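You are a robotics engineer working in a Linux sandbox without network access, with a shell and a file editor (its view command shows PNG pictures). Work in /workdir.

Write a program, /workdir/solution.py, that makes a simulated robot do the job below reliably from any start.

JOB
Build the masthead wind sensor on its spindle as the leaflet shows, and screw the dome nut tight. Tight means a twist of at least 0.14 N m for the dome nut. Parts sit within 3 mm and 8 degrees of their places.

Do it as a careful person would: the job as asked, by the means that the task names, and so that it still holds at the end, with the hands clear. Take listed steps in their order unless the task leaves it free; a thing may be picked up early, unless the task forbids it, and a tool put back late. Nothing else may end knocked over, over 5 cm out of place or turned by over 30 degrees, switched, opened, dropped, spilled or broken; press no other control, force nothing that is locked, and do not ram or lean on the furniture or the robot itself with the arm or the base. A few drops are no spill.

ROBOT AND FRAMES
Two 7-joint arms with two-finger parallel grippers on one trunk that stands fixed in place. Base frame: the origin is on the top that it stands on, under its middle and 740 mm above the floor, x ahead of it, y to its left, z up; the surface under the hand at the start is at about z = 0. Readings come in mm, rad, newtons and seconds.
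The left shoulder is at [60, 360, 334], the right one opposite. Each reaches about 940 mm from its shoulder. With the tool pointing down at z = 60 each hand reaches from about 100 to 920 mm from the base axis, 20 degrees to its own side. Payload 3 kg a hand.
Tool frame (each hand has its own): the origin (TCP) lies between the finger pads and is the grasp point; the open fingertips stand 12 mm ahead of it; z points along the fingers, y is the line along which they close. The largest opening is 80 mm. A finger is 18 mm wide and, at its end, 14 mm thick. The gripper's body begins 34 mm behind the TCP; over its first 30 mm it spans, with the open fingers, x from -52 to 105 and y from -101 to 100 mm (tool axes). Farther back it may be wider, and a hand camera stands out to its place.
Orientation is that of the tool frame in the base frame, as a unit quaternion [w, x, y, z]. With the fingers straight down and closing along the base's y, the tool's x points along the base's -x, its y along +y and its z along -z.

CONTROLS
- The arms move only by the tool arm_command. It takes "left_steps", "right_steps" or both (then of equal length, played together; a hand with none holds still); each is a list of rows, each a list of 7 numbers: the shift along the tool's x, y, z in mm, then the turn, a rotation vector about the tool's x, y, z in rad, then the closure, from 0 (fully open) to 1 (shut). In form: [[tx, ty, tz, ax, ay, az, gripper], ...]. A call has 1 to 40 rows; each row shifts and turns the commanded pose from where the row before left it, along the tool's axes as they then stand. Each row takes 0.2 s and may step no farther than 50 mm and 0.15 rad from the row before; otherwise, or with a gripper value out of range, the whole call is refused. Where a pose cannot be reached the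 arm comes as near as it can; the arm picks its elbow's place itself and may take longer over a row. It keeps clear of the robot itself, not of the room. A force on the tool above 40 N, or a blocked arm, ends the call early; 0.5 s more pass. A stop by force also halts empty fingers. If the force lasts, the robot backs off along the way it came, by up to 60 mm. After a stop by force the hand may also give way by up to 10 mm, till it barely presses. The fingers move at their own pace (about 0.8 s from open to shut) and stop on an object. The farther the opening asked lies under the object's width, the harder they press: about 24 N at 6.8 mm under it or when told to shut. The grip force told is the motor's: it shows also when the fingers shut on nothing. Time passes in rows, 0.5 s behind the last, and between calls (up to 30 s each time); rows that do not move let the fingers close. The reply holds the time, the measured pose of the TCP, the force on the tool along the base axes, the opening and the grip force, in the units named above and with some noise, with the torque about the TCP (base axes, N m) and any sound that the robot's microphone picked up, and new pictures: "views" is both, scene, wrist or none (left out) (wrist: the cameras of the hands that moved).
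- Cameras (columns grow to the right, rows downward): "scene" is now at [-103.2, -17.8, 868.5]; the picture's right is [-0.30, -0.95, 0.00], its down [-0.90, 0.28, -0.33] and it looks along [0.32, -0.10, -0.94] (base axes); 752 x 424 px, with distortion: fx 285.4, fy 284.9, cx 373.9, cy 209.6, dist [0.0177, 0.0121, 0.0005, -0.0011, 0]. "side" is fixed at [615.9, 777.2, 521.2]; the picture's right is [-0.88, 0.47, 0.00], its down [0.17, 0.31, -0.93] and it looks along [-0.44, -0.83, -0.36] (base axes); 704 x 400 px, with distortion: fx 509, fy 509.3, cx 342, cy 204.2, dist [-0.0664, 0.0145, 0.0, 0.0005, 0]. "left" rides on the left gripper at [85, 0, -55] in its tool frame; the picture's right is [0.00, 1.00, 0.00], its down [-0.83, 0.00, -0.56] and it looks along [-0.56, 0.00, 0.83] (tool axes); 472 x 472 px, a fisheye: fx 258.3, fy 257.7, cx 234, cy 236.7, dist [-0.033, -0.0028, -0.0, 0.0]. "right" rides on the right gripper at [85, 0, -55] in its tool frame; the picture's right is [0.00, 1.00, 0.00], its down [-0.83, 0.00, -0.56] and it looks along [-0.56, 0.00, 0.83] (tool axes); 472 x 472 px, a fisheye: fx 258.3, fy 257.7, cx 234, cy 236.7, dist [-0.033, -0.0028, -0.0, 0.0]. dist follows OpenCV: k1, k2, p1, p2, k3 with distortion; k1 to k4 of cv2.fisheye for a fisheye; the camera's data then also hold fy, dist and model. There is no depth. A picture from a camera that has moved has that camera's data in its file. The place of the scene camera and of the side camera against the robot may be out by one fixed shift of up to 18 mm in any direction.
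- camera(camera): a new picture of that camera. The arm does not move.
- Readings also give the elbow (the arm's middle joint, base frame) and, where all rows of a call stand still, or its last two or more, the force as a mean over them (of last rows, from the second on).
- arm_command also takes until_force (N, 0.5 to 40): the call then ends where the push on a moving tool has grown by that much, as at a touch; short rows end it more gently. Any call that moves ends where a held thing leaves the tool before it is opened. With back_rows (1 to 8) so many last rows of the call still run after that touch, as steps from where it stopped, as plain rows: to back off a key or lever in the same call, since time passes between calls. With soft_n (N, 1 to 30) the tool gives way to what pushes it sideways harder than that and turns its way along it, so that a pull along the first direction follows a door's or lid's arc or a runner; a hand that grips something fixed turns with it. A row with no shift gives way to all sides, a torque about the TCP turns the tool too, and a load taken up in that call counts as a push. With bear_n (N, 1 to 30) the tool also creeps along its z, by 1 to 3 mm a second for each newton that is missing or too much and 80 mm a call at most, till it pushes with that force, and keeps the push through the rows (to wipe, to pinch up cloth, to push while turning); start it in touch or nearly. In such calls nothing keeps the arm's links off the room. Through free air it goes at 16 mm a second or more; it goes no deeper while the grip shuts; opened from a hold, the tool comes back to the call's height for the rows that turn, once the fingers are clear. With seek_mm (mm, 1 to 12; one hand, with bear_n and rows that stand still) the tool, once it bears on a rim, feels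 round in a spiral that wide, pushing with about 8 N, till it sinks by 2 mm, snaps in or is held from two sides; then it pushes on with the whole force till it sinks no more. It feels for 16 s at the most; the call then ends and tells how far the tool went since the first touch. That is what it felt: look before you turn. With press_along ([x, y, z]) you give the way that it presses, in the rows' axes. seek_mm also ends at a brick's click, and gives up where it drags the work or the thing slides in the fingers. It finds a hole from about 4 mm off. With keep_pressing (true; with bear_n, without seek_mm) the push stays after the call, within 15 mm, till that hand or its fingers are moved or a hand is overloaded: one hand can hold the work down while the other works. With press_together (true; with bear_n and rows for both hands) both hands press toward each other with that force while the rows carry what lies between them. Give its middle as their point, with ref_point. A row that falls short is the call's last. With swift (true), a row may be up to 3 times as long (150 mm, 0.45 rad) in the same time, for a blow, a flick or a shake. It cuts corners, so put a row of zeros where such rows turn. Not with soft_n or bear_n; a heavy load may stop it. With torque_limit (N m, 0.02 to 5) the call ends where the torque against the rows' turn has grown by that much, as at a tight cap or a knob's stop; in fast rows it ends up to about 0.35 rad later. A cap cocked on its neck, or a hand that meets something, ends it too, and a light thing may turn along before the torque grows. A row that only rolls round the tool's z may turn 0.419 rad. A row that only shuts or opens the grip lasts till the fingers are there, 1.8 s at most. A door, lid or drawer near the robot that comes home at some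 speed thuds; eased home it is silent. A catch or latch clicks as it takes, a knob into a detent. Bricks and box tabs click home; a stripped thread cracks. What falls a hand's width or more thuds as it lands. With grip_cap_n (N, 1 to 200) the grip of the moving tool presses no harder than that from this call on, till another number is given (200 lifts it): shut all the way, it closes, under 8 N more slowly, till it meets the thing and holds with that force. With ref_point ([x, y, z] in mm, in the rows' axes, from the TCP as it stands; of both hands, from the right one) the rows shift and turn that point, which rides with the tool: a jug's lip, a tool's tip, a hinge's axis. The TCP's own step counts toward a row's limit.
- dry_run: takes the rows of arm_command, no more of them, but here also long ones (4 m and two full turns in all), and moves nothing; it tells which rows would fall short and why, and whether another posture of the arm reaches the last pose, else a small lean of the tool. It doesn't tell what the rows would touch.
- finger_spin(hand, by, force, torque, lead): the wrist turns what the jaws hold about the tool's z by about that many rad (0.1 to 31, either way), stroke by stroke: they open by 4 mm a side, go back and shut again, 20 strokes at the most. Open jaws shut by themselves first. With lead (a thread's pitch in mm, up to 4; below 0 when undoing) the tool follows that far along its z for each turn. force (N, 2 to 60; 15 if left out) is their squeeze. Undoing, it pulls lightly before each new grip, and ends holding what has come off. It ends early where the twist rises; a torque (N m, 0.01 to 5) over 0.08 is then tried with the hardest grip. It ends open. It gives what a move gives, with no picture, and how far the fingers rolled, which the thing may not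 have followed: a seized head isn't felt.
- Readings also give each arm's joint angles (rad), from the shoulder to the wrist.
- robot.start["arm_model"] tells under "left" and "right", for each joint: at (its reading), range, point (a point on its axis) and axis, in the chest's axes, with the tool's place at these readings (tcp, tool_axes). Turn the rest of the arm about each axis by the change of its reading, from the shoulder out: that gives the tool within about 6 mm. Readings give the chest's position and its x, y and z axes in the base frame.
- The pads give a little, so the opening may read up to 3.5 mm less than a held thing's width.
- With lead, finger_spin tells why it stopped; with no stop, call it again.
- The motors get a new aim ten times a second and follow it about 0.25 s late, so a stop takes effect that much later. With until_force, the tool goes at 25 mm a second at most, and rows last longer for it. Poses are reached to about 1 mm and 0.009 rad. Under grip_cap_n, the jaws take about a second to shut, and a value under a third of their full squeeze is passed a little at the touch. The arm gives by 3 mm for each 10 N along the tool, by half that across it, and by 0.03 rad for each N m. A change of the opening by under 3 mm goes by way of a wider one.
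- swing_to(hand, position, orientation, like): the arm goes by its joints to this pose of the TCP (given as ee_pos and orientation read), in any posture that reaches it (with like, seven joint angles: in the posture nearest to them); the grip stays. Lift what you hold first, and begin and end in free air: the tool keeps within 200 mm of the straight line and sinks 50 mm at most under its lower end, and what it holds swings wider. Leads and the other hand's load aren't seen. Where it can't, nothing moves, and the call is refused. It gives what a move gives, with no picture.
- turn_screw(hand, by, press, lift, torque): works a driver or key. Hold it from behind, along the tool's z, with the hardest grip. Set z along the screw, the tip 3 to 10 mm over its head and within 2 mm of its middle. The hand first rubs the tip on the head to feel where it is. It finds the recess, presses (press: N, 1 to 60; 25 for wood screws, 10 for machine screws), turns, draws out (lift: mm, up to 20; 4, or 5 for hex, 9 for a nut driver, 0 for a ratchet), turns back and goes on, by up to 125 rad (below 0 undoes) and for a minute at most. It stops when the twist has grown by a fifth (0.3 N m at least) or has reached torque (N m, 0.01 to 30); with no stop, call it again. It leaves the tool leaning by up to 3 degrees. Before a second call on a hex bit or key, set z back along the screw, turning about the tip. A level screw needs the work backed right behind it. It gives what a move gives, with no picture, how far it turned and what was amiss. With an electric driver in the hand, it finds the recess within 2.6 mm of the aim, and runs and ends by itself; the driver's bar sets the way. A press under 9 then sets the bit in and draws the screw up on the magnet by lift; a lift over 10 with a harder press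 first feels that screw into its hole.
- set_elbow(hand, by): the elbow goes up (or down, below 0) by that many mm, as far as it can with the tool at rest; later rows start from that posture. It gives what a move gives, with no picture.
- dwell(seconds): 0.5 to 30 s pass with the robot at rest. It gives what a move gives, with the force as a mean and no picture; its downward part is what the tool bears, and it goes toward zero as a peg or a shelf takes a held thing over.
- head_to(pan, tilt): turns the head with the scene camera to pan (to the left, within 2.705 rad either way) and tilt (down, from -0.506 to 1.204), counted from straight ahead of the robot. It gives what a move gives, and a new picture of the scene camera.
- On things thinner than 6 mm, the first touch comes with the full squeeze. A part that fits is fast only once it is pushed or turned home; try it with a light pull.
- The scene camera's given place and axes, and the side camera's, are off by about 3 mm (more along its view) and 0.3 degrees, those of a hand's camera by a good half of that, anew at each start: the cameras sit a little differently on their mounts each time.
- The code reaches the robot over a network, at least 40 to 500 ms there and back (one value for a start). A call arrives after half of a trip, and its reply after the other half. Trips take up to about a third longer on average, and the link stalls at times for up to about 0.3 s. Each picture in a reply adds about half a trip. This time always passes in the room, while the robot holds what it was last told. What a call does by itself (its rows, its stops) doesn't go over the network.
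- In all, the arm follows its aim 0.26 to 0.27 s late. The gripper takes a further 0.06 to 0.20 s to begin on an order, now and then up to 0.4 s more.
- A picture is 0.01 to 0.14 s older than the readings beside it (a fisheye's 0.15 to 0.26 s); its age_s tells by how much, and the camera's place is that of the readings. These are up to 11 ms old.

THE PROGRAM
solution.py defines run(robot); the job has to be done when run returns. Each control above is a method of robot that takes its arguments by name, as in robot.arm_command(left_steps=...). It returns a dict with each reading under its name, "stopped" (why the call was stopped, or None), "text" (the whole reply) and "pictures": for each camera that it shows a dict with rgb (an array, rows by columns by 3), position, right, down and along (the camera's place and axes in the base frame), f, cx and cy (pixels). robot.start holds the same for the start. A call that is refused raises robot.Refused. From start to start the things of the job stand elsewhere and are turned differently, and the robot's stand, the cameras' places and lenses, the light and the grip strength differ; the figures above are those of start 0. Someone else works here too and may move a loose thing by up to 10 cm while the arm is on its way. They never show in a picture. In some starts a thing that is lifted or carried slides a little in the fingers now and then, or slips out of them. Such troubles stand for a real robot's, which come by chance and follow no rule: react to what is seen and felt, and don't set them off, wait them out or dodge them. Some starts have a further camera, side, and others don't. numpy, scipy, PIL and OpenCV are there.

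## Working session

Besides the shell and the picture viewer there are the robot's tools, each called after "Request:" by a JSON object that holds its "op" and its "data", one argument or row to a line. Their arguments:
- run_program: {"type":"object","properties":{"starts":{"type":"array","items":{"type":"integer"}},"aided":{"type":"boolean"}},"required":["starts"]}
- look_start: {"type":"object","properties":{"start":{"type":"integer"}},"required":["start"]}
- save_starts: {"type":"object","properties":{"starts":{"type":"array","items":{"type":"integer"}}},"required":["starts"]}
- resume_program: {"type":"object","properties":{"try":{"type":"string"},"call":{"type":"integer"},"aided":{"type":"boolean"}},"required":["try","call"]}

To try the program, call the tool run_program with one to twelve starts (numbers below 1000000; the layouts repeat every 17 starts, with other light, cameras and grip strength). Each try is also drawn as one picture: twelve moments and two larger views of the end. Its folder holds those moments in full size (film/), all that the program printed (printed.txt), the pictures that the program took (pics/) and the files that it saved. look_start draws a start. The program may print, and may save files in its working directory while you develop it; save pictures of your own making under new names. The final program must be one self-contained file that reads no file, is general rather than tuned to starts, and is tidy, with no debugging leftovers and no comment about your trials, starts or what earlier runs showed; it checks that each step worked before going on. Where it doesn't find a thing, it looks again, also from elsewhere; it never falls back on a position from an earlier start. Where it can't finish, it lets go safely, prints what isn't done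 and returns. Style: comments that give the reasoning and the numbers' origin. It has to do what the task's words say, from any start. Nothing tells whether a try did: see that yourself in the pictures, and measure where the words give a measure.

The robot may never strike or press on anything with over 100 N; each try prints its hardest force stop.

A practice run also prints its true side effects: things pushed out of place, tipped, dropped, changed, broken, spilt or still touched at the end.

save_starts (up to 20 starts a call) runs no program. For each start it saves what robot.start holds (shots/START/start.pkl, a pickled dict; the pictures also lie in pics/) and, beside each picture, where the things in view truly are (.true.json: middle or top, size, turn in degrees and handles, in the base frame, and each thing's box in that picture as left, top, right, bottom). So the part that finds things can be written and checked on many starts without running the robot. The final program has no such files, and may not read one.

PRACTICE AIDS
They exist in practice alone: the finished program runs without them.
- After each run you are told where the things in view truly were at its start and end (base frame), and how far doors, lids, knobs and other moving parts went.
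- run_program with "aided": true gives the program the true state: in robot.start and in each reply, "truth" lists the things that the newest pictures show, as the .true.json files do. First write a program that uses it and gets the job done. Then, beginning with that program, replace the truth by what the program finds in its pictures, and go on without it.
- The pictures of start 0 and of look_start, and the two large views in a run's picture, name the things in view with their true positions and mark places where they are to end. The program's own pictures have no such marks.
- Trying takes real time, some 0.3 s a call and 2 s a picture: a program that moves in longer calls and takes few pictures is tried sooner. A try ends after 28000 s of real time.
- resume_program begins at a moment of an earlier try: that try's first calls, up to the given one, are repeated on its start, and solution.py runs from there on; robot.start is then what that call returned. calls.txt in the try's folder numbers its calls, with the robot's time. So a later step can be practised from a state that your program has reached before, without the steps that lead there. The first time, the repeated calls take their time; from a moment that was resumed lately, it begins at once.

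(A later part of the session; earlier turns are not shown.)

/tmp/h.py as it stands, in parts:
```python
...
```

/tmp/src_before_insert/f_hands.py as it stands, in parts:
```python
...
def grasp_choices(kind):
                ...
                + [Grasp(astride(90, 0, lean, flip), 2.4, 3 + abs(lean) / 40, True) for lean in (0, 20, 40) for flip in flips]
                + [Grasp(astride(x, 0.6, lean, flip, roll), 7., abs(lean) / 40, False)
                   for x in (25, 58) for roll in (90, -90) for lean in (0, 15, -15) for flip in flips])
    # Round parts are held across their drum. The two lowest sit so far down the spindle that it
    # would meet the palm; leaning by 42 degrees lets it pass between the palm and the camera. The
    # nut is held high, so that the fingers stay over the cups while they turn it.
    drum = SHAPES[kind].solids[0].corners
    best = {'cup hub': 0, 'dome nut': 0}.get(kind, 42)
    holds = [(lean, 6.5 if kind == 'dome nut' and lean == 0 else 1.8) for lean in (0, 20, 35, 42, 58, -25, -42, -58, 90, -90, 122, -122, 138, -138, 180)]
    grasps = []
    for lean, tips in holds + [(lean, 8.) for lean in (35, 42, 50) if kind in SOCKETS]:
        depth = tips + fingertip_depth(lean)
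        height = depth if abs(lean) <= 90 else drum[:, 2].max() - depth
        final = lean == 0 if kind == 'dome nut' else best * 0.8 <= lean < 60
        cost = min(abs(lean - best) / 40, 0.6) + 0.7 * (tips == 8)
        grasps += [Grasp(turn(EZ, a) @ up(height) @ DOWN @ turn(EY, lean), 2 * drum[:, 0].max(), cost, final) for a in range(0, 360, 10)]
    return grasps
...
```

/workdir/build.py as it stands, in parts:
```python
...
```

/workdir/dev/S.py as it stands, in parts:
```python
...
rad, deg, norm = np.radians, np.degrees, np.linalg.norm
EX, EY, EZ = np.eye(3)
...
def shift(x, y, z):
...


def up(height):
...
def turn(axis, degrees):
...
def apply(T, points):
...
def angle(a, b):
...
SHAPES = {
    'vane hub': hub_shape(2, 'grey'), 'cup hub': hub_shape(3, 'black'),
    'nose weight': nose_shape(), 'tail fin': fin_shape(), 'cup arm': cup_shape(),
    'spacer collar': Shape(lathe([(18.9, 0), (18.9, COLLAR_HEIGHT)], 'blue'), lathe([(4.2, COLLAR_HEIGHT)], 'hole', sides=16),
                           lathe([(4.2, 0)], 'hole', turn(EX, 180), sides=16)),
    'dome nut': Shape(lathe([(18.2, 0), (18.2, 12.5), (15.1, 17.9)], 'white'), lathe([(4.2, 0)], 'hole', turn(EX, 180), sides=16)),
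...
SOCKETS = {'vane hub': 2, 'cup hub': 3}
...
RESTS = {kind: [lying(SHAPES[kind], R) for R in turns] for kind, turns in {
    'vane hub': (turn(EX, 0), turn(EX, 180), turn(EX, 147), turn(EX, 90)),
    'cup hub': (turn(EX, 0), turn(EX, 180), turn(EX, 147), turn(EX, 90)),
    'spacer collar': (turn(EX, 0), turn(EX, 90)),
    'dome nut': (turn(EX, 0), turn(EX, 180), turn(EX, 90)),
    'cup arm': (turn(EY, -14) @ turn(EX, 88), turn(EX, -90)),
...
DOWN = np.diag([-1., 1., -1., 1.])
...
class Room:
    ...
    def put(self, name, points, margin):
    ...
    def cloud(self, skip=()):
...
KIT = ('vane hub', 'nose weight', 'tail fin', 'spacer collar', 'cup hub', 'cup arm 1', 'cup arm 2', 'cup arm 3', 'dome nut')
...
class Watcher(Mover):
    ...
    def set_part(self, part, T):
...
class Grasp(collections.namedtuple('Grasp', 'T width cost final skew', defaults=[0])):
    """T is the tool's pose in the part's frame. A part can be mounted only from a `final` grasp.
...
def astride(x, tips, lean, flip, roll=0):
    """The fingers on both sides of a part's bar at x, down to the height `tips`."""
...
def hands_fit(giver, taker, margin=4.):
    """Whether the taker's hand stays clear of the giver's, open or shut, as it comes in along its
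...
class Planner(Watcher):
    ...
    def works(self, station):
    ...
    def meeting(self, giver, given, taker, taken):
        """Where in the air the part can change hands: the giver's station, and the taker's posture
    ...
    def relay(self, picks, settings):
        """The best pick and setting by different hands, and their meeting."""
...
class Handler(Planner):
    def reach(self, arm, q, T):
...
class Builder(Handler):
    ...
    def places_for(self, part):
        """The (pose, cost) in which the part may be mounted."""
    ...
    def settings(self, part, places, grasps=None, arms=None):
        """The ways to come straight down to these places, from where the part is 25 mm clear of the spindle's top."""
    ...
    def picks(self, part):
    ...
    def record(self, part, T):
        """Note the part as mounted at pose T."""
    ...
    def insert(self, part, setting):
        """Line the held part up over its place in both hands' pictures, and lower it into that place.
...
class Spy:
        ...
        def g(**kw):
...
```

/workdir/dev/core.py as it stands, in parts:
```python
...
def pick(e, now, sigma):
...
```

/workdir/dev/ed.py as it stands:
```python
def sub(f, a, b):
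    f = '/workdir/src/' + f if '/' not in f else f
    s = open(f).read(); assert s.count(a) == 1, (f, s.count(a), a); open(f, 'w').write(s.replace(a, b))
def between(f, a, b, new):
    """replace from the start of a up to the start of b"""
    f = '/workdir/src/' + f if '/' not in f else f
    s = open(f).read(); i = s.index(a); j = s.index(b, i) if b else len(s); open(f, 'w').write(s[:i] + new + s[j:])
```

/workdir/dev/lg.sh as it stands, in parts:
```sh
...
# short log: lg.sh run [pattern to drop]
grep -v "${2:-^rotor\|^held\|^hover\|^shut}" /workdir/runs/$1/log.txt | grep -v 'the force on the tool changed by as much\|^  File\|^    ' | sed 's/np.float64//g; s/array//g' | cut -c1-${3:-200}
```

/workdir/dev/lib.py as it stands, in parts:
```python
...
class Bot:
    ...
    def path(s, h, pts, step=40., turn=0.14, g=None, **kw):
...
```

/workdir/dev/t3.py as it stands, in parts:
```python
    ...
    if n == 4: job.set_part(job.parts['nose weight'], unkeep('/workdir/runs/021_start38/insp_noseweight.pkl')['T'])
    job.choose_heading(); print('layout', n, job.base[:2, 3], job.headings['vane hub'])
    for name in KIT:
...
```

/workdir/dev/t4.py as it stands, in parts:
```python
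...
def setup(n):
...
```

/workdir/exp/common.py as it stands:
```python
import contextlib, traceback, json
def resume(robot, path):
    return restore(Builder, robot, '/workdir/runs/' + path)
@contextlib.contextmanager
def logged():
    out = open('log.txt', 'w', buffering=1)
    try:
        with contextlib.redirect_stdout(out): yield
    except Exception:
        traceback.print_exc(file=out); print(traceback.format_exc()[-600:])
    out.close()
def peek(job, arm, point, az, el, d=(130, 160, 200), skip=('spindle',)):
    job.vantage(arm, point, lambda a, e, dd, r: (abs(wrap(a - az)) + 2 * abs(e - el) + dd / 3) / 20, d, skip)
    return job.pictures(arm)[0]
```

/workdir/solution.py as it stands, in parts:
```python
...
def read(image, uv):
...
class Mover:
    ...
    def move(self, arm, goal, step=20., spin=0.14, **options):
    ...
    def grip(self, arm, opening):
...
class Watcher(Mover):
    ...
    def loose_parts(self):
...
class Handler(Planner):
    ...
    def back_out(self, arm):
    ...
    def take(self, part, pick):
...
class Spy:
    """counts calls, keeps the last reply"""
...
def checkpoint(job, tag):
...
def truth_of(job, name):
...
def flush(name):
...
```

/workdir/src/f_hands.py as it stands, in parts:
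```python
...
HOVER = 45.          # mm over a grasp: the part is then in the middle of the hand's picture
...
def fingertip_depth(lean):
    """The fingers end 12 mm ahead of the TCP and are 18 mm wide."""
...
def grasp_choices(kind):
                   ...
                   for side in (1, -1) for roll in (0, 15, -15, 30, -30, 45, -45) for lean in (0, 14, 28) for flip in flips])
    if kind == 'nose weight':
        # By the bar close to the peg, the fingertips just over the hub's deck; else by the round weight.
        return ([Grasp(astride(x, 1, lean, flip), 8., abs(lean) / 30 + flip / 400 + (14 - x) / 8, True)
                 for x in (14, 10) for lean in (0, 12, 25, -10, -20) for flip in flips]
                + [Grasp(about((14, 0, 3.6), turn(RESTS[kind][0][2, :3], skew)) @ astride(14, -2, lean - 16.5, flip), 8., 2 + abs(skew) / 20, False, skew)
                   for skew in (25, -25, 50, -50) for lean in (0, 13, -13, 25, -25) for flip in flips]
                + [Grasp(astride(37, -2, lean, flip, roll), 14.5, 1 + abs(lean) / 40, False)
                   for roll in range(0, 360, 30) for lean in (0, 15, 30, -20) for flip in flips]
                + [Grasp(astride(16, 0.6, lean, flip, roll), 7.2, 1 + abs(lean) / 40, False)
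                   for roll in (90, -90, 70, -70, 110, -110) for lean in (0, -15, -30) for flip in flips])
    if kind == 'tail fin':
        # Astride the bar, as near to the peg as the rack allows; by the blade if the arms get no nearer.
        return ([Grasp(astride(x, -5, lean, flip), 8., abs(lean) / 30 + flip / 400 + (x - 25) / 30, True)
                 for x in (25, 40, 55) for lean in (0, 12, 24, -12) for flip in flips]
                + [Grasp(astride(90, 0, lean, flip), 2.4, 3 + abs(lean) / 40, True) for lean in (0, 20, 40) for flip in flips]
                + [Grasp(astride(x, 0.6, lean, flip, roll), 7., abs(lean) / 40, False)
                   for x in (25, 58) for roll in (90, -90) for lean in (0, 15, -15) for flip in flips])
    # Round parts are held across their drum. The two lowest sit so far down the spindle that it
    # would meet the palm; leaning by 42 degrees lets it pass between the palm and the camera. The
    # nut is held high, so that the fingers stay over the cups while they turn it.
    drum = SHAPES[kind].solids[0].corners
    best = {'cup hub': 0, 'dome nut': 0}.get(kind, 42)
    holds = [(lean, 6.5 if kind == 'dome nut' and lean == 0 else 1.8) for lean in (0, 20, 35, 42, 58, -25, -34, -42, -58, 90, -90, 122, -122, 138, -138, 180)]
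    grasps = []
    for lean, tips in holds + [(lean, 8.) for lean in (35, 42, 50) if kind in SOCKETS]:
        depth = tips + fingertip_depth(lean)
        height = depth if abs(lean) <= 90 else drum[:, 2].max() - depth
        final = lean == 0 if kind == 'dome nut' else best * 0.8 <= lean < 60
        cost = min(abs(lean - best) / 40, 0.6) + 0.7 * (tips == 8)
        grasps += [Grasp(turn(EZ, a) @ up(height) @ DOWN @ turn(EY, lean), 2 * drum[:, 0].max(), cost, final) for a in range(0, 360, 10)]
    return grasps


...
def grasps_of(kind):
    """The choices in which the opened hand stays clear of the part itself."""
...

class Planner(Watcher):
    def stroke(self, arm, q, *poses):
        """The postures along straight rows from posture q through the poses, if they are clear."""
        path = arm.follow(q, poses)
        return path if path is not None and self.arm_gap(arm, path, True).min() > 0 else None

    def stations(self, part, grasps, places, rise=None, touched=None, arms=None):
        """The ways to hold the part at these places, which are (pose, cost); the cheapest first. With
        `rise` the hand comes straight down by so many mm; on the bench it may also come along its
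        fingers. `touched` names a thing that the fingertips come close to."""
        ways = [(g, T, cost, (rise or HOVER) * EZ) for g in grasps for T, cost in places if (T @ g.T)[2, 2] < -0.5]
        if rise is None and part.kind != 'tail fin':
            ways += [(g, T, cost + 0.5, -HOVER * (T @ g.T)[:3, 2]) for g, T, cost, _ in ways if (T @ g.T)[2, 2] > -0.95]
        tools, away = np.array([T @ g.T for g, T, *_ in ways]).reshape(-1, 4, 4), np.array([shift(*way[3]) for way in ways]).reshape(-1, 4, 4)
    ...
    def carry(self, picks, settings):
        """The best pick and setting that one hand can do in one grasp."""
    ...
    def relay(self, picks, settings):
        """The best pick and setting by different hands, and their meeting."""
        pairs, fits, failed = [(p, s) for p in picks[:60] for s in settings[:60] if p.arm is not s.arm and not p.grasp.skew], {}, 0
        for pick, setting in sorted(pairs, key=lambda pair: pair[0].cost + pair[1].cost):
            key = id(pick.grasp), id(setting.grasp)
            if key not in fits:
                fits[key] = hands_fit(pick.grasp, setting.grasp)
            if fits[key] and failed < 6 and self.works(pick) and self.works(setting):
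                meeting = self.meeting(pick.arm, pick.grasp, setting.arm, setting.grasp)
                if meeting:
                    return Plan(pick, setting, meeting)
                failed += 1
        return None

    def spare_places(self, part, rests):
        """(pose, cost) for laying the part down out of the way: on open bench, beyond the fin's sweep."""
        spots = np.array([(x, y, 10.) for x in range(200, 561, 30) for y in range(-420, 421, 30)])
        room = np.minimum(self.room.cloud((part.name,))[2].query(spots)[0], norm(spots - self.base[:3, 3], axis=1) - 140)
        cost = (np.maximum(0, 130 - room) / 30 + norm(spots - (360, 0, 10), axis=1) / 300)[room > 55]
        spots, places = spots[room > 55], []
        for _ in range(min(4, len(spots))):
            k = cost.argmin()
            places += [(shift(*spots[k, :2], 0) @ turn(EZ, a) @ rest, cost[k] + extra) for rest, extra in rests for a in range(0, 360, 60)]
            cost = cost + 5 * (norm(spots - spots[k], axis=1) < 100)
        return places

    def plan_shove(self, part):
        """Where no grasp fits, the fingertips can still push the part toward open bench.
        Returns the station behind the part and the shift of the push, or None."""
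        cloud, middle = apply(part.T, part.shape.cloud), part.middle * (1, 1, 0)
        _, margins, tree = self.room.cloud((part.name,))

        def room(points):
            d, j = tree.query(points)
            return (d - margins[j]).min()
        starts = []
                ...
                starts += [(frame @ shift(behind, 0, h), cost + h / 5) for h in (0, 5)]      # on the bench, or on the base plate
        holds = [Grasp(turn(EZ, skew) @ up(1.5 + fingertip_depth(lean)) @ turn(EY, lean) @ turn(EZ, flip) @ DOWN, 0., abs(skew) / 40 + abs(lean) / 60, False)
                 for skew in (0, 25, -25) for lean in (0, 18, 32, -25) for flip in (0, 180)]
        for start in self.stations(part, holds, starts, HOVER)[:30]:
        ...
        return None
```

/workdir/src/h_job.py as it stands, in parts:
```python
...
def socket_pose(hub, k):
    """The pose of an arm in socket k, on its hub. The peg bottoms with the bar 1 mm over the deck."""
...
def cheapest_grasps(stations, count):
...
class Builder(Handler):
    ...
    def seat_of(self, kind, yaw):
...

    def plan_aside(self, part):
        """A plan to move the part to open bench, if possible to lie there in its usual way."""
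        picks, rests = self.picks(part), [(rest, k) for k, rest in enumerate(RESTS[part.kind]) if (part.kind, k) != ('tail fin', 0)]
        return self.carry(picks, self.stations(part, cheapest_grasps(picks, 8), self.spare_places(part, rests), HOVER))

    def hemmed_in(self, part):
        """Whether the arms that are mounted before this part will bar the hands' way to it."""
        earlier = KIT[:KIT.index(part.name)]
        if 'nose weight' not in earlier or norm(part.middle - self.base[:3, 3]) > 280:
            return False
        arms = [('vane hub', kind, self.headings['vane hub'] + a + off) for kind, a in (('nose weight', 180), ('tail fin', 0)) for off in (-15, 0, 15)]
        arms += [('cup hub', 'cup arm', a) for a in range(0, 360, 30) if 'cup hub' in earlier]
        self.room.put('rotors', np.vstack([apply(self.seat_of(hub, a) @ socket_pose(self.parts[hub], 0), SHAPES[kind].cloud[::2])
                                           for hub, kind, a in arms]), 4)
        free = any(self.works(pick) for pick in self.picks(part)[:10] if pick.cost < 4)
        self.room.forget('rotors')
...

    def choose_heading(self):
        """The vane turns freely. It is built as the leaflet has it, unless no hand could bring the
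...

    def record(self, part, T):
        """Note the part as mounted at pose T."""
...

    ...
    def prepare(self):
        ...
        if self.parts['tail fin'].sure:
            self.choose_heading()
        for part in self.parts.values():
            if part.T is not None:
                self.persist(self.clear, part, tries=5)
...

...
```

```bash
cd /workdir && cat > /tmp/t6.py <<'EOF'
import sys; sys.path.insert(0, '/workdir/dev')
from t4 import *
job = setup(4); hub, nose = job.parts['vane hub'], job.parts['nose weight']
job.record(hub, job.places_for(hub)[0][0]); print(nose.T.round(2))
def d(g): return f'(w{g.width} at {g.T[:3,3].round()} z{g.T[:3,2].round(2)} x{g.T[:3,0].round(1)} f{g.final})'
S = job.settings(nose, job.places_for(nose))
for s in S: print('set', s.arm.name, round(s.cost, 1), d(s.grasp), job.works(s))
for k in (1, 2):
  for a in (0, 90, 180, 270):
    job.set_part(nose, shift(440, 420, 0) @ turn(EZ, a) @ RESTS['nose weight'][k])
    P = job.picks(nose); t0 = time.time(); plan = job.relay(P, S)
    print(k, a, len(P), collections.Counter((p.arm.name, p.grasp.width) for p in P), plan and (d(plan.pick.grasp), d(plan.setting.grasp), plan.meeting[0].T[:3, 3].round()), round(time.time() - t0))
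EOF
python3 /tmp/t6.py 2>&1 | cut -c1-330
```

```text
[[  0.79   0.25  -0.56 207.66]
 [  0.53   0.18   0.83  24.29]
 [  0.31  -0.95   0.01   5.33]
 [  0.     0.     0.     1.  ]]
set left 0.6 (w8.0 at [16.  0. 15.] z[-0.21  0.   -0.98] x[-1.   0.   0.2] fTrue) True
set left 1.0 (w8.0 at [14.  0. 13.] z[ 0.  0. -1.] x[-1.  0.  0.] fTrue) True
set left 1.1 (w8.0 at [20.  0. 16.] z[-0.42  0.   -0.91] x[-0.9  0.   0.4] fTrue) True
set right 1.1 (w8.0 at [16.  0. 15.] z[-0.21  0.   -0.98] x[-1.   0.   0.2] fTrue) False
set left 1.1 (w8.0 at [12.  0. 15.] z[-0.21  0.   -0.98] x[-1.   0.   0.2] fTrue) True
set right 1.5 (w8.0 at [14.  0. 13.] z[ 0.  0. -1.] x[-1.  0.  0.] fTrue) True
set left 1.6 (w8.0 at [16.  0. 16.] z[-0.42  0.   -0.91] x[-0.9  0.   0.4] fTrue) True
set right 1.6 (w8.0 at [12.  0. 15.] z[-0.21  0.   -0.98] x[-1.   0.   0.2] fTrue) False
set right 1.7 (w8.0 at [20.  0. 16.] z[-0.42  0.   -0.91] x[-0.9  0.   0.4] fTrue) True
set left 2.2 (w8.0 at [20.  0. 16.] z[-0.42  0.   -0.91] x[ 0.9 -0.  -0.4] fTrue) True
set right 2.2 (w8.0 at [16.  0. 16.] z[-0.42  0.   -0.91] x[-0.9  0.   0.4] fTrue) True
set right 2.3 (w8.0 at [20.  0. 16.] z[-0.42  0.   -0.91] x[ 0.9 -0.  -0.4] fTrue) True
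set left 2.9 (w8.0 at [16.  0. 16.] z[-0.42  0.   -0.91] x[ 0.9 -0.  -0.4] fTrue) True
set right 3.0 (w8.0 at [16.  0. 16.] z[-0.42  0.   -0.91] x[ 0.9 -0.  -0.4] fTrue) True
set left 4.6 (w8.0 at [10.  0. 13.] z[ 0.  0. -1.] x[-1.  0.  0.] fTrue) True
set right 5.1 (w8.0 at [10.  0. 13.] z[ 0.  0. -1.] x[-1.  0.  0.] fTrue) True
1 0 14 Counter({('left', 14.5): 12, ('left', 7.2): 2}) None 3
1 90 16 Counter({('left', 14.5): 12, ('left', 7.2): 2, ('right', 14.5): 2}) None 2
1 180 14 Counter({('left', 14.5): 12, ('left', 7.2): 2}) None 2
1 270 18 Counter({('left', 14.5): 12, ('right', 14.5): 4, ('left', 7.2): 2}) None 2
2 0 14 Counter({('left', 14.5): 12, ('left', 7.2): 2}) None 2
2 90 16 Counter({('left', 14.5): 12, ('left', 7.2): 2, ('right', 14.5): 2}) None 2
2 180 14 Counter({('left', 14.5): 12, ('left', 7.2): 2}) None 2
2 270 18 Counter({('left', 14.5): 12, ('right', 14.5): 4, ('left', 7.2): 2}) None 2
```

```bash
cd /workdir && cat >> /tmp/t6.py <<'EOF'
EOF
cat > /tmp/t7.py <<'EOF'
import sys; sys.path.insert(0, '/workdir/dev')
from t4 import *
job = setup(4); hub, nose = job.parts['vane hub'], job.parts['nose weight']
job.record(hub, job.places_for(hub)[0][0])
def d(g): return f'(w{g.width} at {g.T[:3,3].round()} z{g.T[:3,2].round(2)} x{g.T[:3,0].round(1)} f{g.final})'
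S = job.settings(nose, job.places_for(nose))
job.set_part(nose, shift(440, 420, 0) @ RESTS['nose weight'][2])
P = job.picks(nose)
for p in P: print(p.arm.name, round(p.cost, 1), d(p.grasp), job.works(p), [int(hands_fit(p.grasp, s.grasp)) for s in S if s.arm is not p.arm])
EOF
python3 /tmp/t7.py 2>&1 | cut -c1-330
```

```text
left 1.3 (w14.5 at [37. -6.  4.] z[ 0.  1. -0.] x[-1.  0.  0.] fFalse) True [0, 0, 0, 0, 0, 0, 0, 0]
left 1.5 (w14.5 at [39. -8.  4.] z[-0.26  0.97 -0.  ] x[-1.  -0.3  0. ] fFalse) True [0, 0, 0, 0, 0, 0, 0, 0]
left 1.6 (w7.2 at [16. -9.  4.] z[ 0.  1. -0.] x[-1.  0.  0.] fFalse) True [0, 0, 0, 0, 0, 0, 0, 0]
left 1.6 (w14.5 at [37. -6.  4.] z[ 0.  1. -0.] x[ 1. -0. -0.] fFalse) True [0, 0, 0, 0, 0, 0, 0, 0]
left 1.8 (w7.2 at [16. -9.  4.] z[ 0.  1. -0.] x[ 1. -0. -0.] fFalse) True [0, 0, 0, 0, 0, 0, 0, 0]
left 1.9 (w14.5 at [42. -9.  4.] z[-0.5   0.87 -0.  ] x[-0.9 -0.5  0. ] fFalse) True [0, 0, 0, 0, 0, 0, 0, 0]
left 2.0 (w14.5 at [39. -8.  4.] z[-0.26  0.97 -0.  ] x[ 1.   0.3 -0. ] fFalse) True [0, 0, 0, 0, 0, 0, 0, 0]
left 2.1 (w14.5 at [34. -9.  4.] z[ 0.34  0.94 -0.  ] x[-0.9  0.3 -0. ] fFalse) True [0, 0, 0, 0, 0, 0, 0, 0]
left 2.1 (w14.5 at [34. -9.  4.] z[ 0.34  0.94 -0.  ] x[ 0.9 -0.3 -0. ] fFalse) True [0, 0, 0, 0, 0, 0, 0, 0]
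left 2.4 (w14.5 at [42. -9.  4.] z[-0.5   0.87 -0.  ] x[-0.9 -0.5  0. ] fFalse) True [0, 0, 0, 0, 0, 0, 0, 0]
left 2.4 (w14.5 at [42. -9.  4.] z[-0.5   0.87 -0.  ] x[ 0.9  0.5 -0. ] fFalse) True [0, 0, 0, 0, 0, 0, 0, 0]
left 2.8 (w14.5 at [34. -9.  4.] z[ 0.34  0.94 -0.  ] x[ 0.9 -0.3 -0. ] fFalse) True [0, 0, 0, 0, 0, 0, 0, 0]
left 2.8 (w14.5 at [34. -9.  4.] z[ 0.34  0.94 -0.  ] x[-0.9  0.3 -0. ] fFalse) True [0, 0, 0, 0, 0, 0, 0, 0]
left 3.0 (w14.5 at [42. -9.  4.] z[-0.5   0.87 -0.  ] x[ 0.9  0.5 -0. ] fFalse) True [0, 0, 0, 0, 0, 0, 0, 0]
```

```bash
cd /workdir && python3 - <<'EOF'
import sys; sys.path.insert(0, '/workdir/dev')
from ed import *
sub('f_hands.py', "for roll in range(0, 360, 30) for lean in (0, 15, 30, -20)", "for roll in range(0, 360, 30) for lean in (0, 15, 30, 45, -20)")
between('h_job.py', "    def plan_aside", "    def hemmed_in", '''    def plan_aside(self, part):
        """A plan to move the part to open bench: if possible to lie there in its usual way, even if it must change hands for that."""
        picks, rests = self.picks(part), RESTS[part.kind][part.kind == 'tail fin':]     # the fin doesn't go back into its rack
        if not picks:
            return None
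        held, usual = cheapest_grasps(picks, 8), self.spare_places(part, [(rests[0], 0)])
        return (self.carry(picks, self.stations(part, held, usual, HOVER))
                or self.relay(picks, self.stations(part, [g for g in grasps_of(part.kind) if g.final], usual, HOVER))
                or self.carry(picks, self.stations(part, held, self.spare_places(part, [(rest, 0) for rest in rests[1:]]), HOVER)))

''')
EOF
python3 build.py; python3 /tmp/t6.py 2>&1 | grep -v '^set' | cut -c1-330
```

```text
[[  0.79   0.25  -0.56 207.66]
 [  0.53   0.18   0.83  24.29]
 [  0.31  -0.95   0.01   5.33]
 [  0.     0.     0.     1.  ]]
1 0 16 Counter({('left', 14.5): 14, ('left', 7.2): 2}) None 2
1 90 18 Counter({('left', 14.5): 14, ('left', 7.2): 2, ('right', 14.5): 2}) None 2
1 180 16 Counter({('left', 14.5): 14, ('left', 7.2): 2}) None 2
1 270 22 Counter({('left', 14.5): 14, ('right', 14.5): 6, ('left', 7.2): 2}) None 2
2 0 16 Counter({('left', 14.5): 14, ('left', 7.2): 2}) None 2
2 90 18 Counter({('left', 14.5): 14, ('left', 7.2): 2, ('right', 14.5): 2}) None 2
2 180 16 Counter({('left', 14.5): 14, ('left', 7.2): 2}) None 2
2 270 22 Counter({('left', 14.5): 14, ('right', 14.5): 6, ('left', 7.2): 2}) None 2
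```

```bash
cd /workdir && cat > /tmp/t7.py <<'EOF'
import sys; sys.path.insert(0, '/workdir/dev')
from t4 import *
def gapof(giver, taker):
    for m in (8, 6, 4, 3, 2, 1, 0, -2, -4):
        if hands_fit(giver, taker, m): return m
    return -9
for x in (37, 39, 41):
  for roll in (90, 105):
    for lean in (15, 30, 45, 55):
        g = Grasp(astride(x, -2, lean, 0, roll), 14.5, 0, False)
        print(x, roll, lean, [(tx, tl, gapof(g, Grasp(astride(tx, 1, tl, 0), 8., 0, True))) for tx in (14, 10) for tl in (0, 6, 12)])
EOF
python3 /tmp/t7.py 2>&1 | cut -c1-330
```

```text
37 90 15 [(14, 0, -4), (14, 6, -9), (14, 12, -9), (10, 0, -2), (10, 6, -9), (10, 12, -9)]
37 90 30 [(14, 0, -2), (14, 6, -9), (14, 12, -9), (10, 0, -2), (10, 6, -9), (10, 12, -9)]
37 90 45 [(14, 0, 2), (14, 6, -4), (14, 12, -9), (10, 0, 3), (10, 6, -2), (10, 12, -9)]
37 90 55 [(14, 0, 8), (14, 6, -2), (14, 12, -9), (10, 0, 8), (10, 6, 1), (10, 12, -9)]
37 105 15 [(14, 0, -4), (14, 6, -9), (14, 12, -9), (10, 0, 0), (10, 6, -9), (10, 12, -9)]
37 105 30 [(14, 0, 4), (14, 6, 0), (14, 12, -9), (10, 0, 8), (10, 6, 4), (10, 12, -9)]
37 105 45 [(14, 0, 6), (14, 6, 4), (14, 12, 2), (10, 0, 8), (10, 6, 8), (10, 12, 6)]
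37 105 55 [(14, 0, 8), (14, 6, 6), (14, 12, 4), (10, 0, 8), (10, 6, 8), (10, 12, 6)]
39 90 15 [(14, 0, -2), (14, 6, -9), (14, 12, -9), (10, 0, -2), (10, 6, -9), (10, 12, -9)]
39 90 30 [(14, 0, -2), (14, 6, -9), (14, 12, -9), (10, 0, -2), (10, 6, -4), (10, 12, -9)]
39 90 45 [(14, 0, 2), (14, 6, -4), (14, 12, -9), (10, 0, 4), (10, 6, -2), (10, 12, -9)]
39 90 55 [(14, 0, 8), (14, 6, -2), (14, 12, -9), (10, 0, 8), (10, 6, 3), (10, 12, -9)]
39 105 15 [(14, 0, -2), (14, 6, -9), (14, 12, -9), (10, 0, 2), (10, 6, -9), (10, 12, -9)]
39 105 30 [(14, 0, 6), (14, 6, 2), (14, 12, -9), (10, 0, 8), (10, 6, 6), (10, 12, -4)]
39 105 45 [(14, 0, 8), (14, 6, 6), (14, 12, 4), (10, 0, 8), (10, 6, 8), (10, 12, 6)]
39 105 55 [(14, 0, 8), (14, 6, 8), (14, 12, 6), (10, 0, 8), (10, 6, 8), (10, 12, 6)]
41 90 15 [(14, 0, -2), (14, 6, -9), (14, 12, -9), (10, 0, -2), (10, 6, -9), (10, 12, -9)]
41 90 30 [(14, 0, -2), (14, 6, -9), (14, 12, -9), (10, 0, 1), (10, 6, -4), (10, 12, -9)]
41 90 45 [(14, 0, 3), (14, 6, -2), (14, 12, -9), (10, 0, 6), (10, 6, -2), (10, 12, -9)]
41 90 55 [(14, 0, 8), (14, 6, 1), (14, 12, -9), (10, 0, 8), (10, 6, 4), (10, 12, -4)]
41 105 15 [(14, 0, 0), (14, 6, -9), (14, 12, -9), (10, 0, 4), (10, 6, -9), (10, 12, -9)]
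41 105 30 [(14, 0, 8), (14, 6, 4), (14, 12, -9), (10, 0, 8), (10, 6, 8), (10, 12, -2)]
41 105 45 [(14, 0, 8), (14, 6, 8), (14, 12, 6), (10, 0, 8), (10, 6, 8), (10, 12, 8)]
41 105 55 [(14, 0, 8), (14, 6, 8), (14, 12, 6), (10, 0, 8), (10, 6, 8), (10, 12, 4)]
```

```bash
cd /workdir && sed -i '/if n == 4: job.set_part/d' dev/t3.py && (python3 dev/t3.py 4 15 > /tmp/t3a.txt 2>&1 & python3 dev/t3.py 13 14 16 > /tmp/t3b.txt 2>&1; wait; cat /tmp/t3a.txt /tmp/t3b.txt)
```

```text
layout 4 [270.  30.] 90
  hemmed spacer collar at [245. 153.] aside: l1.0(lean 42 x0) l1.1(lean 42 x0) [470. 270.]
  no plan nose weight at [228.  35.] aside: l5.5(lean 18 x16) l2.6(lean 6 x16) [464. 418.]
  no plan nose weight at [440. 420.] aside: l2.2(lean 9 x39) r2.0(lean 7 x12) meet [420.  45. 169.] 2.1 [ 519. -439.]
  nose weight    at [ 530. -420.] r1.1(lean 17 x10) r5.1(lean 0 x10)
  tail fin       at [268. 322.] l3.3(lean 2 x55) l2.6(lean 0 x55)
  no plan cup arm 2 at [ 221. -264.] aside: l5.1(lean 18 x28) l3.5(lean 18 x28) [421. 243.]
  cpu 141
layout 15 [320.  80.] 90
  tail fin       at [318. 372.] l2.6(lean 14 x41) l2.6(lean 12 x41)
  no plan spacer collar at [196. 386.] aside: NO PLAN 
    shove None
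  no plan spacer collar at [196. 386.] aside: NO PLAN 
    shove None
  no plan spacer collar at [196. 386.] aside: NO PLAN 
    shove None
  spacer collar  at [196. 386.] NO PLAN
  cpu 83
layout 13 [320.  30.] 90
  hemmed cup arm 1 at [247. -54.] aside: r0.4(lean 14 x43) r1.3(lean 14 x43) [ 422. -263.]
  hemmed dome nut at [296. 115.] aside: r0.7(lean 0 x0) r1.5(lean 0 x0) [ 530. -360.]
  no plan nose weight at [127. 237.] aside: r6.3(lean 25 x14) r6.9(lean 25 x14) [ 369. -401.]
  tail fin       at [318. 322.] r3.4(lean 2 x25) r0.4(lean 0 x25)
  cpu 109
layout 14 [270. 130.] 70
  hemmed cup arm 3 at [416.  81.] aside: r2.6(lean 0 x28) r3.3(lean 0 x28) [ 542. -263.]
  no plan nose weight at [311. 112.] aside: l3.1(lean 4 x6) l3.2(lean 4 x6) [492. 420.]
  tail fin       at [268. 422.] l3.3(lean 2 x55) l3.4(lean 0 x55)
  cup hub        at [157. 241.] l3.5(lean 35 x0) l1.3(lean 35 x0)
  cup arm 2      at [ 186. -252.] l3.8(lean 18 x28) r0.7(lean 0 x10) meet [ 352. -167.  173.] 1.9
  cpu 89
layout 16 [320. -20.] 90
  hemmed cup arm 3 at [389.  24.] aside: r1.1(lean 14 x43) r1.4(lean 14 x43) [ 469. -304.]
  cpu 75
```

```bash
cd /workdir && cat > /tmp/t7.py <<'EOF'
import sys; sys.path.insert(0, '/workdir/dev')
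from t4 import *
job = setup(15); part = job.parts['spacer collar']; job.set_part(job.parts['tail fin'], None)
print(job.left.lo, job.left.hi)
for k in range(5):
    P = job.picks(part)
    print(k, [(p.arm.name, round(p.cost, 1), (p.T @ p.grasp.T)[:3, 2].round(2), p.q.round(2), job.works(p)) for p in P][:3], len(P))
    plan = job.plan_aside(part); print('   ', plan and plan.setting.T[:2, 3])
EOF
python3 /tmp/t7.py 2>&1 | sed 's/np.float64//g; s/array//g' | cut -c1-430
```

```text
[-2.86 -1.73 -2.86  0.1  -2.86 -0.58 -3.65] [2.86 1.73 2.86 3.04 2.86 3.12 2.08]
0 [('left', (3.8), ([-0.27, -0.33, -0.91]), ([-0.25,  0.41, -0.37,  2.76, -2.58, -0.49, -0.29]), True)] 1
    None
1 [] 0
    None
2 [('right', (5.3), ([-0.37,  0.2 , -0.91]), ([ 0.64,  1.29,  0.95,  1.32, -0.64,  0.84, -1.14]), True)] 1
    [440. 330.]
3 [('left', (3.7), ([-0.27, -0.33, -0.91]), ([-0.27,  0.41, -0.35,  2.76, -2.6 , -0.49, -0.28]), True)] 1
    [440. 330.]
4 [] 0
    None
```

```bash
cd /workdir && python3 - <<'EOF'
import sys; sys.path.insert(0, '/workdir/dev')
from ed import *
sub('f_hands.py', "(0, 20, 35, 42, 58, -25, -34, -42, -58,", "(0, 20, 35, 42, 58, -25, -42, -58,")
sub('f_hands.py', "for lean, tips in holds + [(lean, 8.) for lean in (35, 42, 50) if kind in SOCKETS]:", "for lean, tips in holds + [(-30, 5.), (-33, 8.)] + [(lean, 8.) for lean in (35, 42, 50) if kind in SOCKETS]:")
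EOF
python3 build.py; python3 /tmp/t7.py 2>&1 | sed 's/np.float64//g; s/array//g' | cut -c1-430
```

```text
[-2.86 -1.73 -2.86  0.1  -2.86 -0.58 -3.65] [2.86 1.73 2.86 3.04 2.86 3.12 2.08]
0 [('right', (4.9), ([-0.49,  0.08, -0.87]), ([ 0.78,  1.33,  0.87,  1.04, -0.38,  1.11, -1.65]), True), ('right', (5.1), ([-0.47,  0.16, -0.87]), ([ 0.69,  1.29,  0.9 ,  1.21, -0.43,  0.94, -1.45]), True), ('right', (5.3), ([-0.5 , -0.01, -0.87]), ([ 0.92,  1.39,  0.8 ,  0.77, -0.31,  1.31, -1.84]), True)] 5
    [ 470. -300.]
1 [('right', (4.9), ([-0.49,  0.08, -0.87]), ([ 0.78,  1.33,  0.87,  1.04, -0.38,  1.11, -1.65]), True), ('right', (5.1), ([-0.47,  0.16, -0.87]), ([ 0.69,  1.29,  0.9 ,  1.21, -0.43,  0.94, -1.45]), True), ('right', (5.3), ([-0.5 , -0.01, -0.87]), ([ 0.92,  1.39,  0.8 ,  0.77, -0.31,  1.31, -1.84]), True)] 5
    [ 470. -300.]
2 [('right', (4.9), ([-0.49,  0.08, -0.87]), ([ 0.78,  1.33,  0.87,  1.04, -0.38,  1.11, -1.65]), True), ('right', (5.1), ([-0.47,  0.16, -0.87]), ([ 0.69,  1.29,  0.9 ,  1.21, -0.43,  0.94, -1.45]), True), ('right', (5.3), ([-0.5 , -0.01, -0.87]), ([ 0.92,  1.39,  0.8 ,  0.77, -0.31,  1.31, -1.84]), True)] 5
    [ 470. -300.]
3 [('right', (4.9), ([-0.49,  0.08, -0.87]), ([ 0.78,  1.33,  0.87,  1.04, -0.38,  1.11, -1.65]), True), ('right', (5.1), ([-0.47,  0.16, -0.87]), ([ 0.69,  1.29,  0.9 ,  1.21, -0.43,  0.94, -1.45]), True), ('right', (5.3), ([-0.5 , -0.01, -0.87]), ([ 0.92,  1.39,  0.8 ,  0.77, -0.31,  1.31, -1.84]), True)] 5
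    [ 470. -300.]
4 [('right', (4.9), ([-0.49,  0.08, -0.87]), ([ 0.78,  1.33,  0.87,  1.04, -0.38,  1.11, -1.65]), True), ('right', (5.1), ([-0.47,  0.16, -0.87]), ([ 0.69,  1.29,  0.9 ,  1.21, -0.43,  0.94, -1.45]), True), ('right', (5.3), ([-0.5 , -0.01, -0.87]), ([ 0.92,  1.39,  0.8 ,  0.77, -0.31,  1.31, -1.84]), True)] 5
    [ 470. -300.]
```

```bash
cd /workdir && python3 - <<'EOF'
import sys; sys.path.insert(0, '/workdir/dev')
from ed import *
between('f_hands.py', "    def spare_places", "        for _ in range(min(4", '''    def spare_places(self, part, rests):
        """(pose, cost) for laying the part down out of the way, within easy reach. The open fingers
        need room from everything; the hand's body, 103 mm to each side, only from what is tall."""
        spots = np.array([(x, y, 10.) for x in range(200, 561, 30) for y in range(-420, 421, 30)])
        points, _, tree = self.room.cloud((part.name,))
        tall = np.vstack([points[points[:, 2] > 35], *self.reserved.values()])
        room, headroom = tree.query(spots)[0], cKDTree(tall[:, :2]).query(spots[:, :2])[0]
        cost = np.maximum(0, 90 - room) / 25 + np.maximum(0, 140 - headroom) / 25 + norm(spots - (360, 0, 10), axis=1) / 200
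        spots, cost, places = spots[room > 55], cost[room > 55], []
''')
sub('f_hands.py', """class Planner(Watcher):
""", """class Planner(Watcher):
    def __init__(self, robot):
        super().__init__(robot)
        self.reserved = {}      # for each hub, the points that its arms will take up

""")
sub('f_hands.py', """        holds = [Grasp(turn(EZ, skew) @ up(1.5 + fingertip_depth(lean)) @ turn(EY, lean) @ turn(EZ, flip) @ DOWN, 0., abs(skew) / 40 + abs(lean) / 60, False)
                 for skew in (0, 25, -25) for lean in (0, 18, 32, -25) for flip in (0, 180)]""", """        # Pushing with the back of a finger, the hand has to start 8 mm farther off.
        holds = [Grasp(shift(-8 * (abs(a) > 45), 0, 1.5 + fingertip_depth(lean)) @ turn(EZ, a) @ turn(EY, lean) @ turn(EZ, flip) @ DOWN, 0., abs(a) / 60 + abs(lean) / 60, False)
                 for a in (0, 25, -25, 90) for lean in (0, 25, -25) for flip in (0, 180)]""")
between('h_job.py', "    def hemmed_in", "        free = any(", '''    def hemmed_in(self, part):
        """Whether the arms that are mounted before this part will bar the hands' way to it."""
        earlier = KIT[:KIT.index(part.name)]
        if 'nose weight' not in earlier or norm(part.middle - self.base[:3, 3]) > 280:
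            return False
        self.room.put('rotors', np.vstack([points for hub, points in self.reserved.items() if hub in earlier]), 4)
''')
sub('h_job.py', """    def record(self""", """    def reserve(self):
        \"\"\"The vane is reckoned to turn by 15 degrees while it is built, the cup wheel by any angle.\"\"\"
        vane = [(kind, self.headings['vane hub'] + a + off) for kind, a in (('nose weight', 180), ('tail fin', 0)) for off in (-15, 0, 15)]
        for hub, arms in (('vane hub', vane), ('cup hub', [('cup arm', a) for a in range(0, 360, 30)])):
            self.reserved[hub] = np.vstack([apply(self.seat_of(hub, a) @ socket_pose(self.parts[hub], 0), SHAPES[kind].cloud[::2]) for kind, a in arms])

    def record(self""")
sub('h_job.py', """            self.choose_heading()
""", """            self.choose_heading()
        self.reserve()
""")
sub('/workdir/dev/t3.py', "job.choose_heading();", "job.choose_heading(); job.reserve();")
EOF
python3 build.py; nohup python3 dev/t3.py 4 13 14 15 0 1 2 3 > /tmp/t3a.txt 2>&1 &
cd /workdir; nohup python3 dev/t3.py 5 6 7 8 9 10 11 12 16 > /tmp/t3b.txt 2>&1 &
sleep 570; cat /tmp/t3a.txt /tmp/t3b.txt
```

```text
layout 4 [270.  30.] 90
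  hemmed spacer collar at [245. 153.] aside: l1.0(lean 42 x0) l1.6(lean 42 x0) [470. 270.]
  no plan nose weight at [228.  35.] aside: l5.5(lean 18 x16) l3.1(lean 6 x16) [570. 308.]
  no plan nose weight at [560. 330.] aside: l1.2(lean 6 x16) l3.1(lean 6 x16) [570. 308.]
  no plan nose weight at [560. 330.] aside: l1.2(lean 6 x16) l3.1(lean 6 x16) [570. 308.]
  nose weight    at [560. 330.] NO PLAN
  tail fin       at [268. 322.] r3.8(lean 14 x56) r2.2(lean 12 x56)
  no plan cup arm 2 at [ 221. -264.] aside: l5.1(lean 18 x28) l4.0(lean 18 x28) [421. 243.]
  cpu 108
layout 13 [320.  30.] 90
  hemmed cup arm 1 at [247. -54.] aside: r0.4(lean 14 x43) r1.5(lean 14 x43) [ 392. -233.]
  hemmed dome nut at [296. 115.] aside: r0.7(lean 0 x0) r1.8(lean 0 x0) [ 470. -300.]
  no plan nose weight at [127. 237.] aside: r6.3(lean 25 x14) r7.1(lean 25 x14) [ 571. -379.]
  cpu 78
layout 14 [270. 130.] 70
  hemmed cup arm 3 at [416.  81.] aside: r2.5(lean 0 x28) r3.1(lean 0 x28) [379. -94.]
  no plan nose weight at [311. 112.] aside: r3.3(lean 4 x6) r3.3(lean 4 x6) [ 462. -270.]
  tail fin       at [268. 422.] l3.3(lean 2 x55) l3.4(lean 0 x55)
  cup hub        at [157. 241.] l3.5(lean 35 x0) l1.3(lean 35 x0)
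  cup arm 2      at [ 186. -252.] l3.8(lean 18 x28) r0.7(lean 0 x10) meet [ 352. -167.  173.] 1.9
  cpu 87
layout 15 [320.  80.] 90
  tail fin       at [318. 372.] l2.6(lean 14 x41) l2.6(lean 12 x41)
  no plan spacer collar at [196. 386.] aside: r4.9(lean 30 x0) r3.0(lean 30 x0) [ 410. -270.]
  cpu 76
layout 0 [220. -20.] 90
  tail fin       at [218. 272.] r3.2(lean 14 x41) r2.4(lean 12 x41)
layout 5 [320.  30.] 90
  hemmed cup arm 1 at [286. -25.] aside: r0.7(lean 2 x43) r1.1(lean 2 x43) [559. -34.]
  no plan cup arm 3 at [ 221. -356.] aside: r2.3(lean 14 x43) r1.4(lean 14 x43) [ 511. -117.]
  cpu 76
layout 6 [320.  80.] 90
  hemmed cup arm 2 at [327.  -8.] aside: l1.5(lean 9 x43) l3.3(lean 9 x43) [512. 337.]
  cup arm 1      at [ 494. -260.] r3.4(lean 18 x28) l0.3(lean 0 x10) meet [391. 189. 194.] 2.3
  cpu 62
layout 7 [320.  80.] 90
  hemmed spacer collar at [336. 198.] aside: l0.1(lean 42 x0) l2.3(lean 42 x0) [ 200. -180.]
  tail fin       at [318. 372.] r4.3(lean 14 x26) r0.9(lean 12 x26)
  cpu 91
layout 8 [320. -70.] 90
  cpu 98
layout 9 [320. -20.] 90
  no plan cup arm 2 at [ 255. -221.] aside: l2.6(lean 5 x43) l2.1(lean 5 x43) [441. 214.]
  cpu 88
layout 10 [320.  80.] 90
  hemmed cup arm 3 at [425.  89.] aside: r0.8(lean 2 x43) r2.1(lean 2 x43) [ 501. -296.]
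  no plan nose weight at [331. -14.] aside: r0.9(lean 7 x12) r2.5(lean 7 x12) [ 369. -169.]
  tail fin       at [318. 372.] r4.2(lean 14 x26) r0.9(lean 12 x26)
```

```bash
cd /workdir && sleep 60; tail -n +22 /tmp/t3a.txt; tail -n +22 /tmp/t3b.txt; pkill -f t3.py; python3 - <<'EOF'
import sys; sys.path.insert(0, '/workdir/dev')
from ed import *
sub('f_hands.py', """        pairs, fits, failed = [(p, s) for p in picks[:60] for s in settings[:60] if p.arm is not s.arm and not p.grasp.skew], {}, 0
""", """        pairs, fits, failed = [], {}, 0
        for arm in self.arms:
            pairs += [(p, s) for p in [p for p in picks if p.arm is arm and not p.grasp.skew][:40] for s in [s for s in settings if s.arm is not arm][:150]]
""")
sub('f_hands.py', "for x in range(200, 561, 30)", "for x in range(260, 561, 30)")
EOF
python3 build.py; python3 dev/t3.py 4
```

```text
layout 15 [320.  80.] 90
  tail fin       at [318. 372.] l2.6(lean 14 x41) l2.6(lean 12 x41)
  no plan spacer collar at [196. 386.] aside: r4.9(lean 30 x0) r3.0(lean 30 x0) [ 410. -270.]
  cpu 76
layout 0 [220. -20.] 90
  tail fin       at [218. 272.] r3.2(lean 14 x41) r2.4(lean 12 x41)
  cpu 47
layout 1 [320. -20.] 90
  hemmed cup arm 2 at [321.  38.] aside: r0.7(lean 2 x43) r2.0(lean 2 x43) [ 381. -206.]
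  cpu 83
layout 2 [320. -20.] 90
  cpu 68
layout 3 [320.  80.] 90
  hemmed cup arm 1 at [208. 122.] aside: r1.4(lean 14 x43) r1.5(lean 14 x43) [429. -93.]
  tail fin       at [318. 372.] r4.3(lean 14 x26) r0.9(lean 12 x26)
  cpu 91
  cpu 79
layout 11 [270. -20.] 90
  cpu 79
layout 12 [270.  30.] 90
  hemmed cup arm 1 at [234. -46.] aside: l0.5(lean 2 x43) l1.8(lean 2 x43) [459. 327.]
  tail fin       at [268. 322.] l3.3(lean 2 x55) l2.6(lean 0 x55)
layout 4 [270.  30.] 90
  hemmed spacer collar at [245. 153.] aside: l1.0(lean 42 x0) l1.6(lean 42 x0) [470. 270.]
  no plan nose weight at [228.  35.] aside: l5.5(lean 18 x16) l3.1(lean 6 x16) [570. 308.]
  no plan nose weight at [560. 330.] aside: l1.6(lean 9 x39) r2.9(lean 7 x12) meet [371.  10. 174.] 2.0 [ 339. -229.]
  tail fin       at [268. 322.] r3.9(lean 14 x56) r2.2(lean 12 x56)
  no plan cup arm 2 at [ 221. -264.] aside: r4.4(lean 0 x28) r4.7(lean 0 x28) [ 368. -187.]
  cpu 120
```

```bash
cd /workdir && cat > exp/x16.py <<'EOF'
main, Plain = run, Builder
def run(robot):
    global Builder
    jobs = []
    class Builder(Plain):
        def __init__(s, r): Plain.__init__(s, r); jobs.append(s)
    with logged():
        try:
            main(Spy(robot))
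        finally:
            flush('last'); checkpoint(jobs[0], 'end')
        job = jobs[0]
        print('truth', [(t['name'], t['centre'], t['yaw'], t['tilt']) for t in job.robot.truth or []])
        if os.environ.get('X') or os.getcwd().endswith(STRIP): strip_test(job)
    print('calls', job.robot.n, 'clock', job.robot.last['clock'], 'loose', [p.name for p in job.loose_parts()], 'twist', job.twist, os.getcwd()[-14:])
STRIP = ('start51',)
def strip_test(job):
    nut = job.parts['dome nut']
    if not nut.mounted: return
    pick = next(filter(job.works, job.picks(nut)[:10])); arm = pick.arm
    job.take(nut, pick); arm.part = None
    for k in range(40):
        job.move(arm, arm.aim @ turn(EZ, 1.5)); print('strip', k, arm.torque, job.robot.last.get('sound'), truth_of(job, 'dome nut'))
        if job.robot.last.get('sound') or abs(arm.torque[2]) > 1.5: break
    job.grip(arm, 50); job.back_out(arm)
EOF
python3 build.py exp/common.py exp/x16.py && python3 -c "import ast;ast.parse(open('solution.py').read())"
```

```text
(no output)
```

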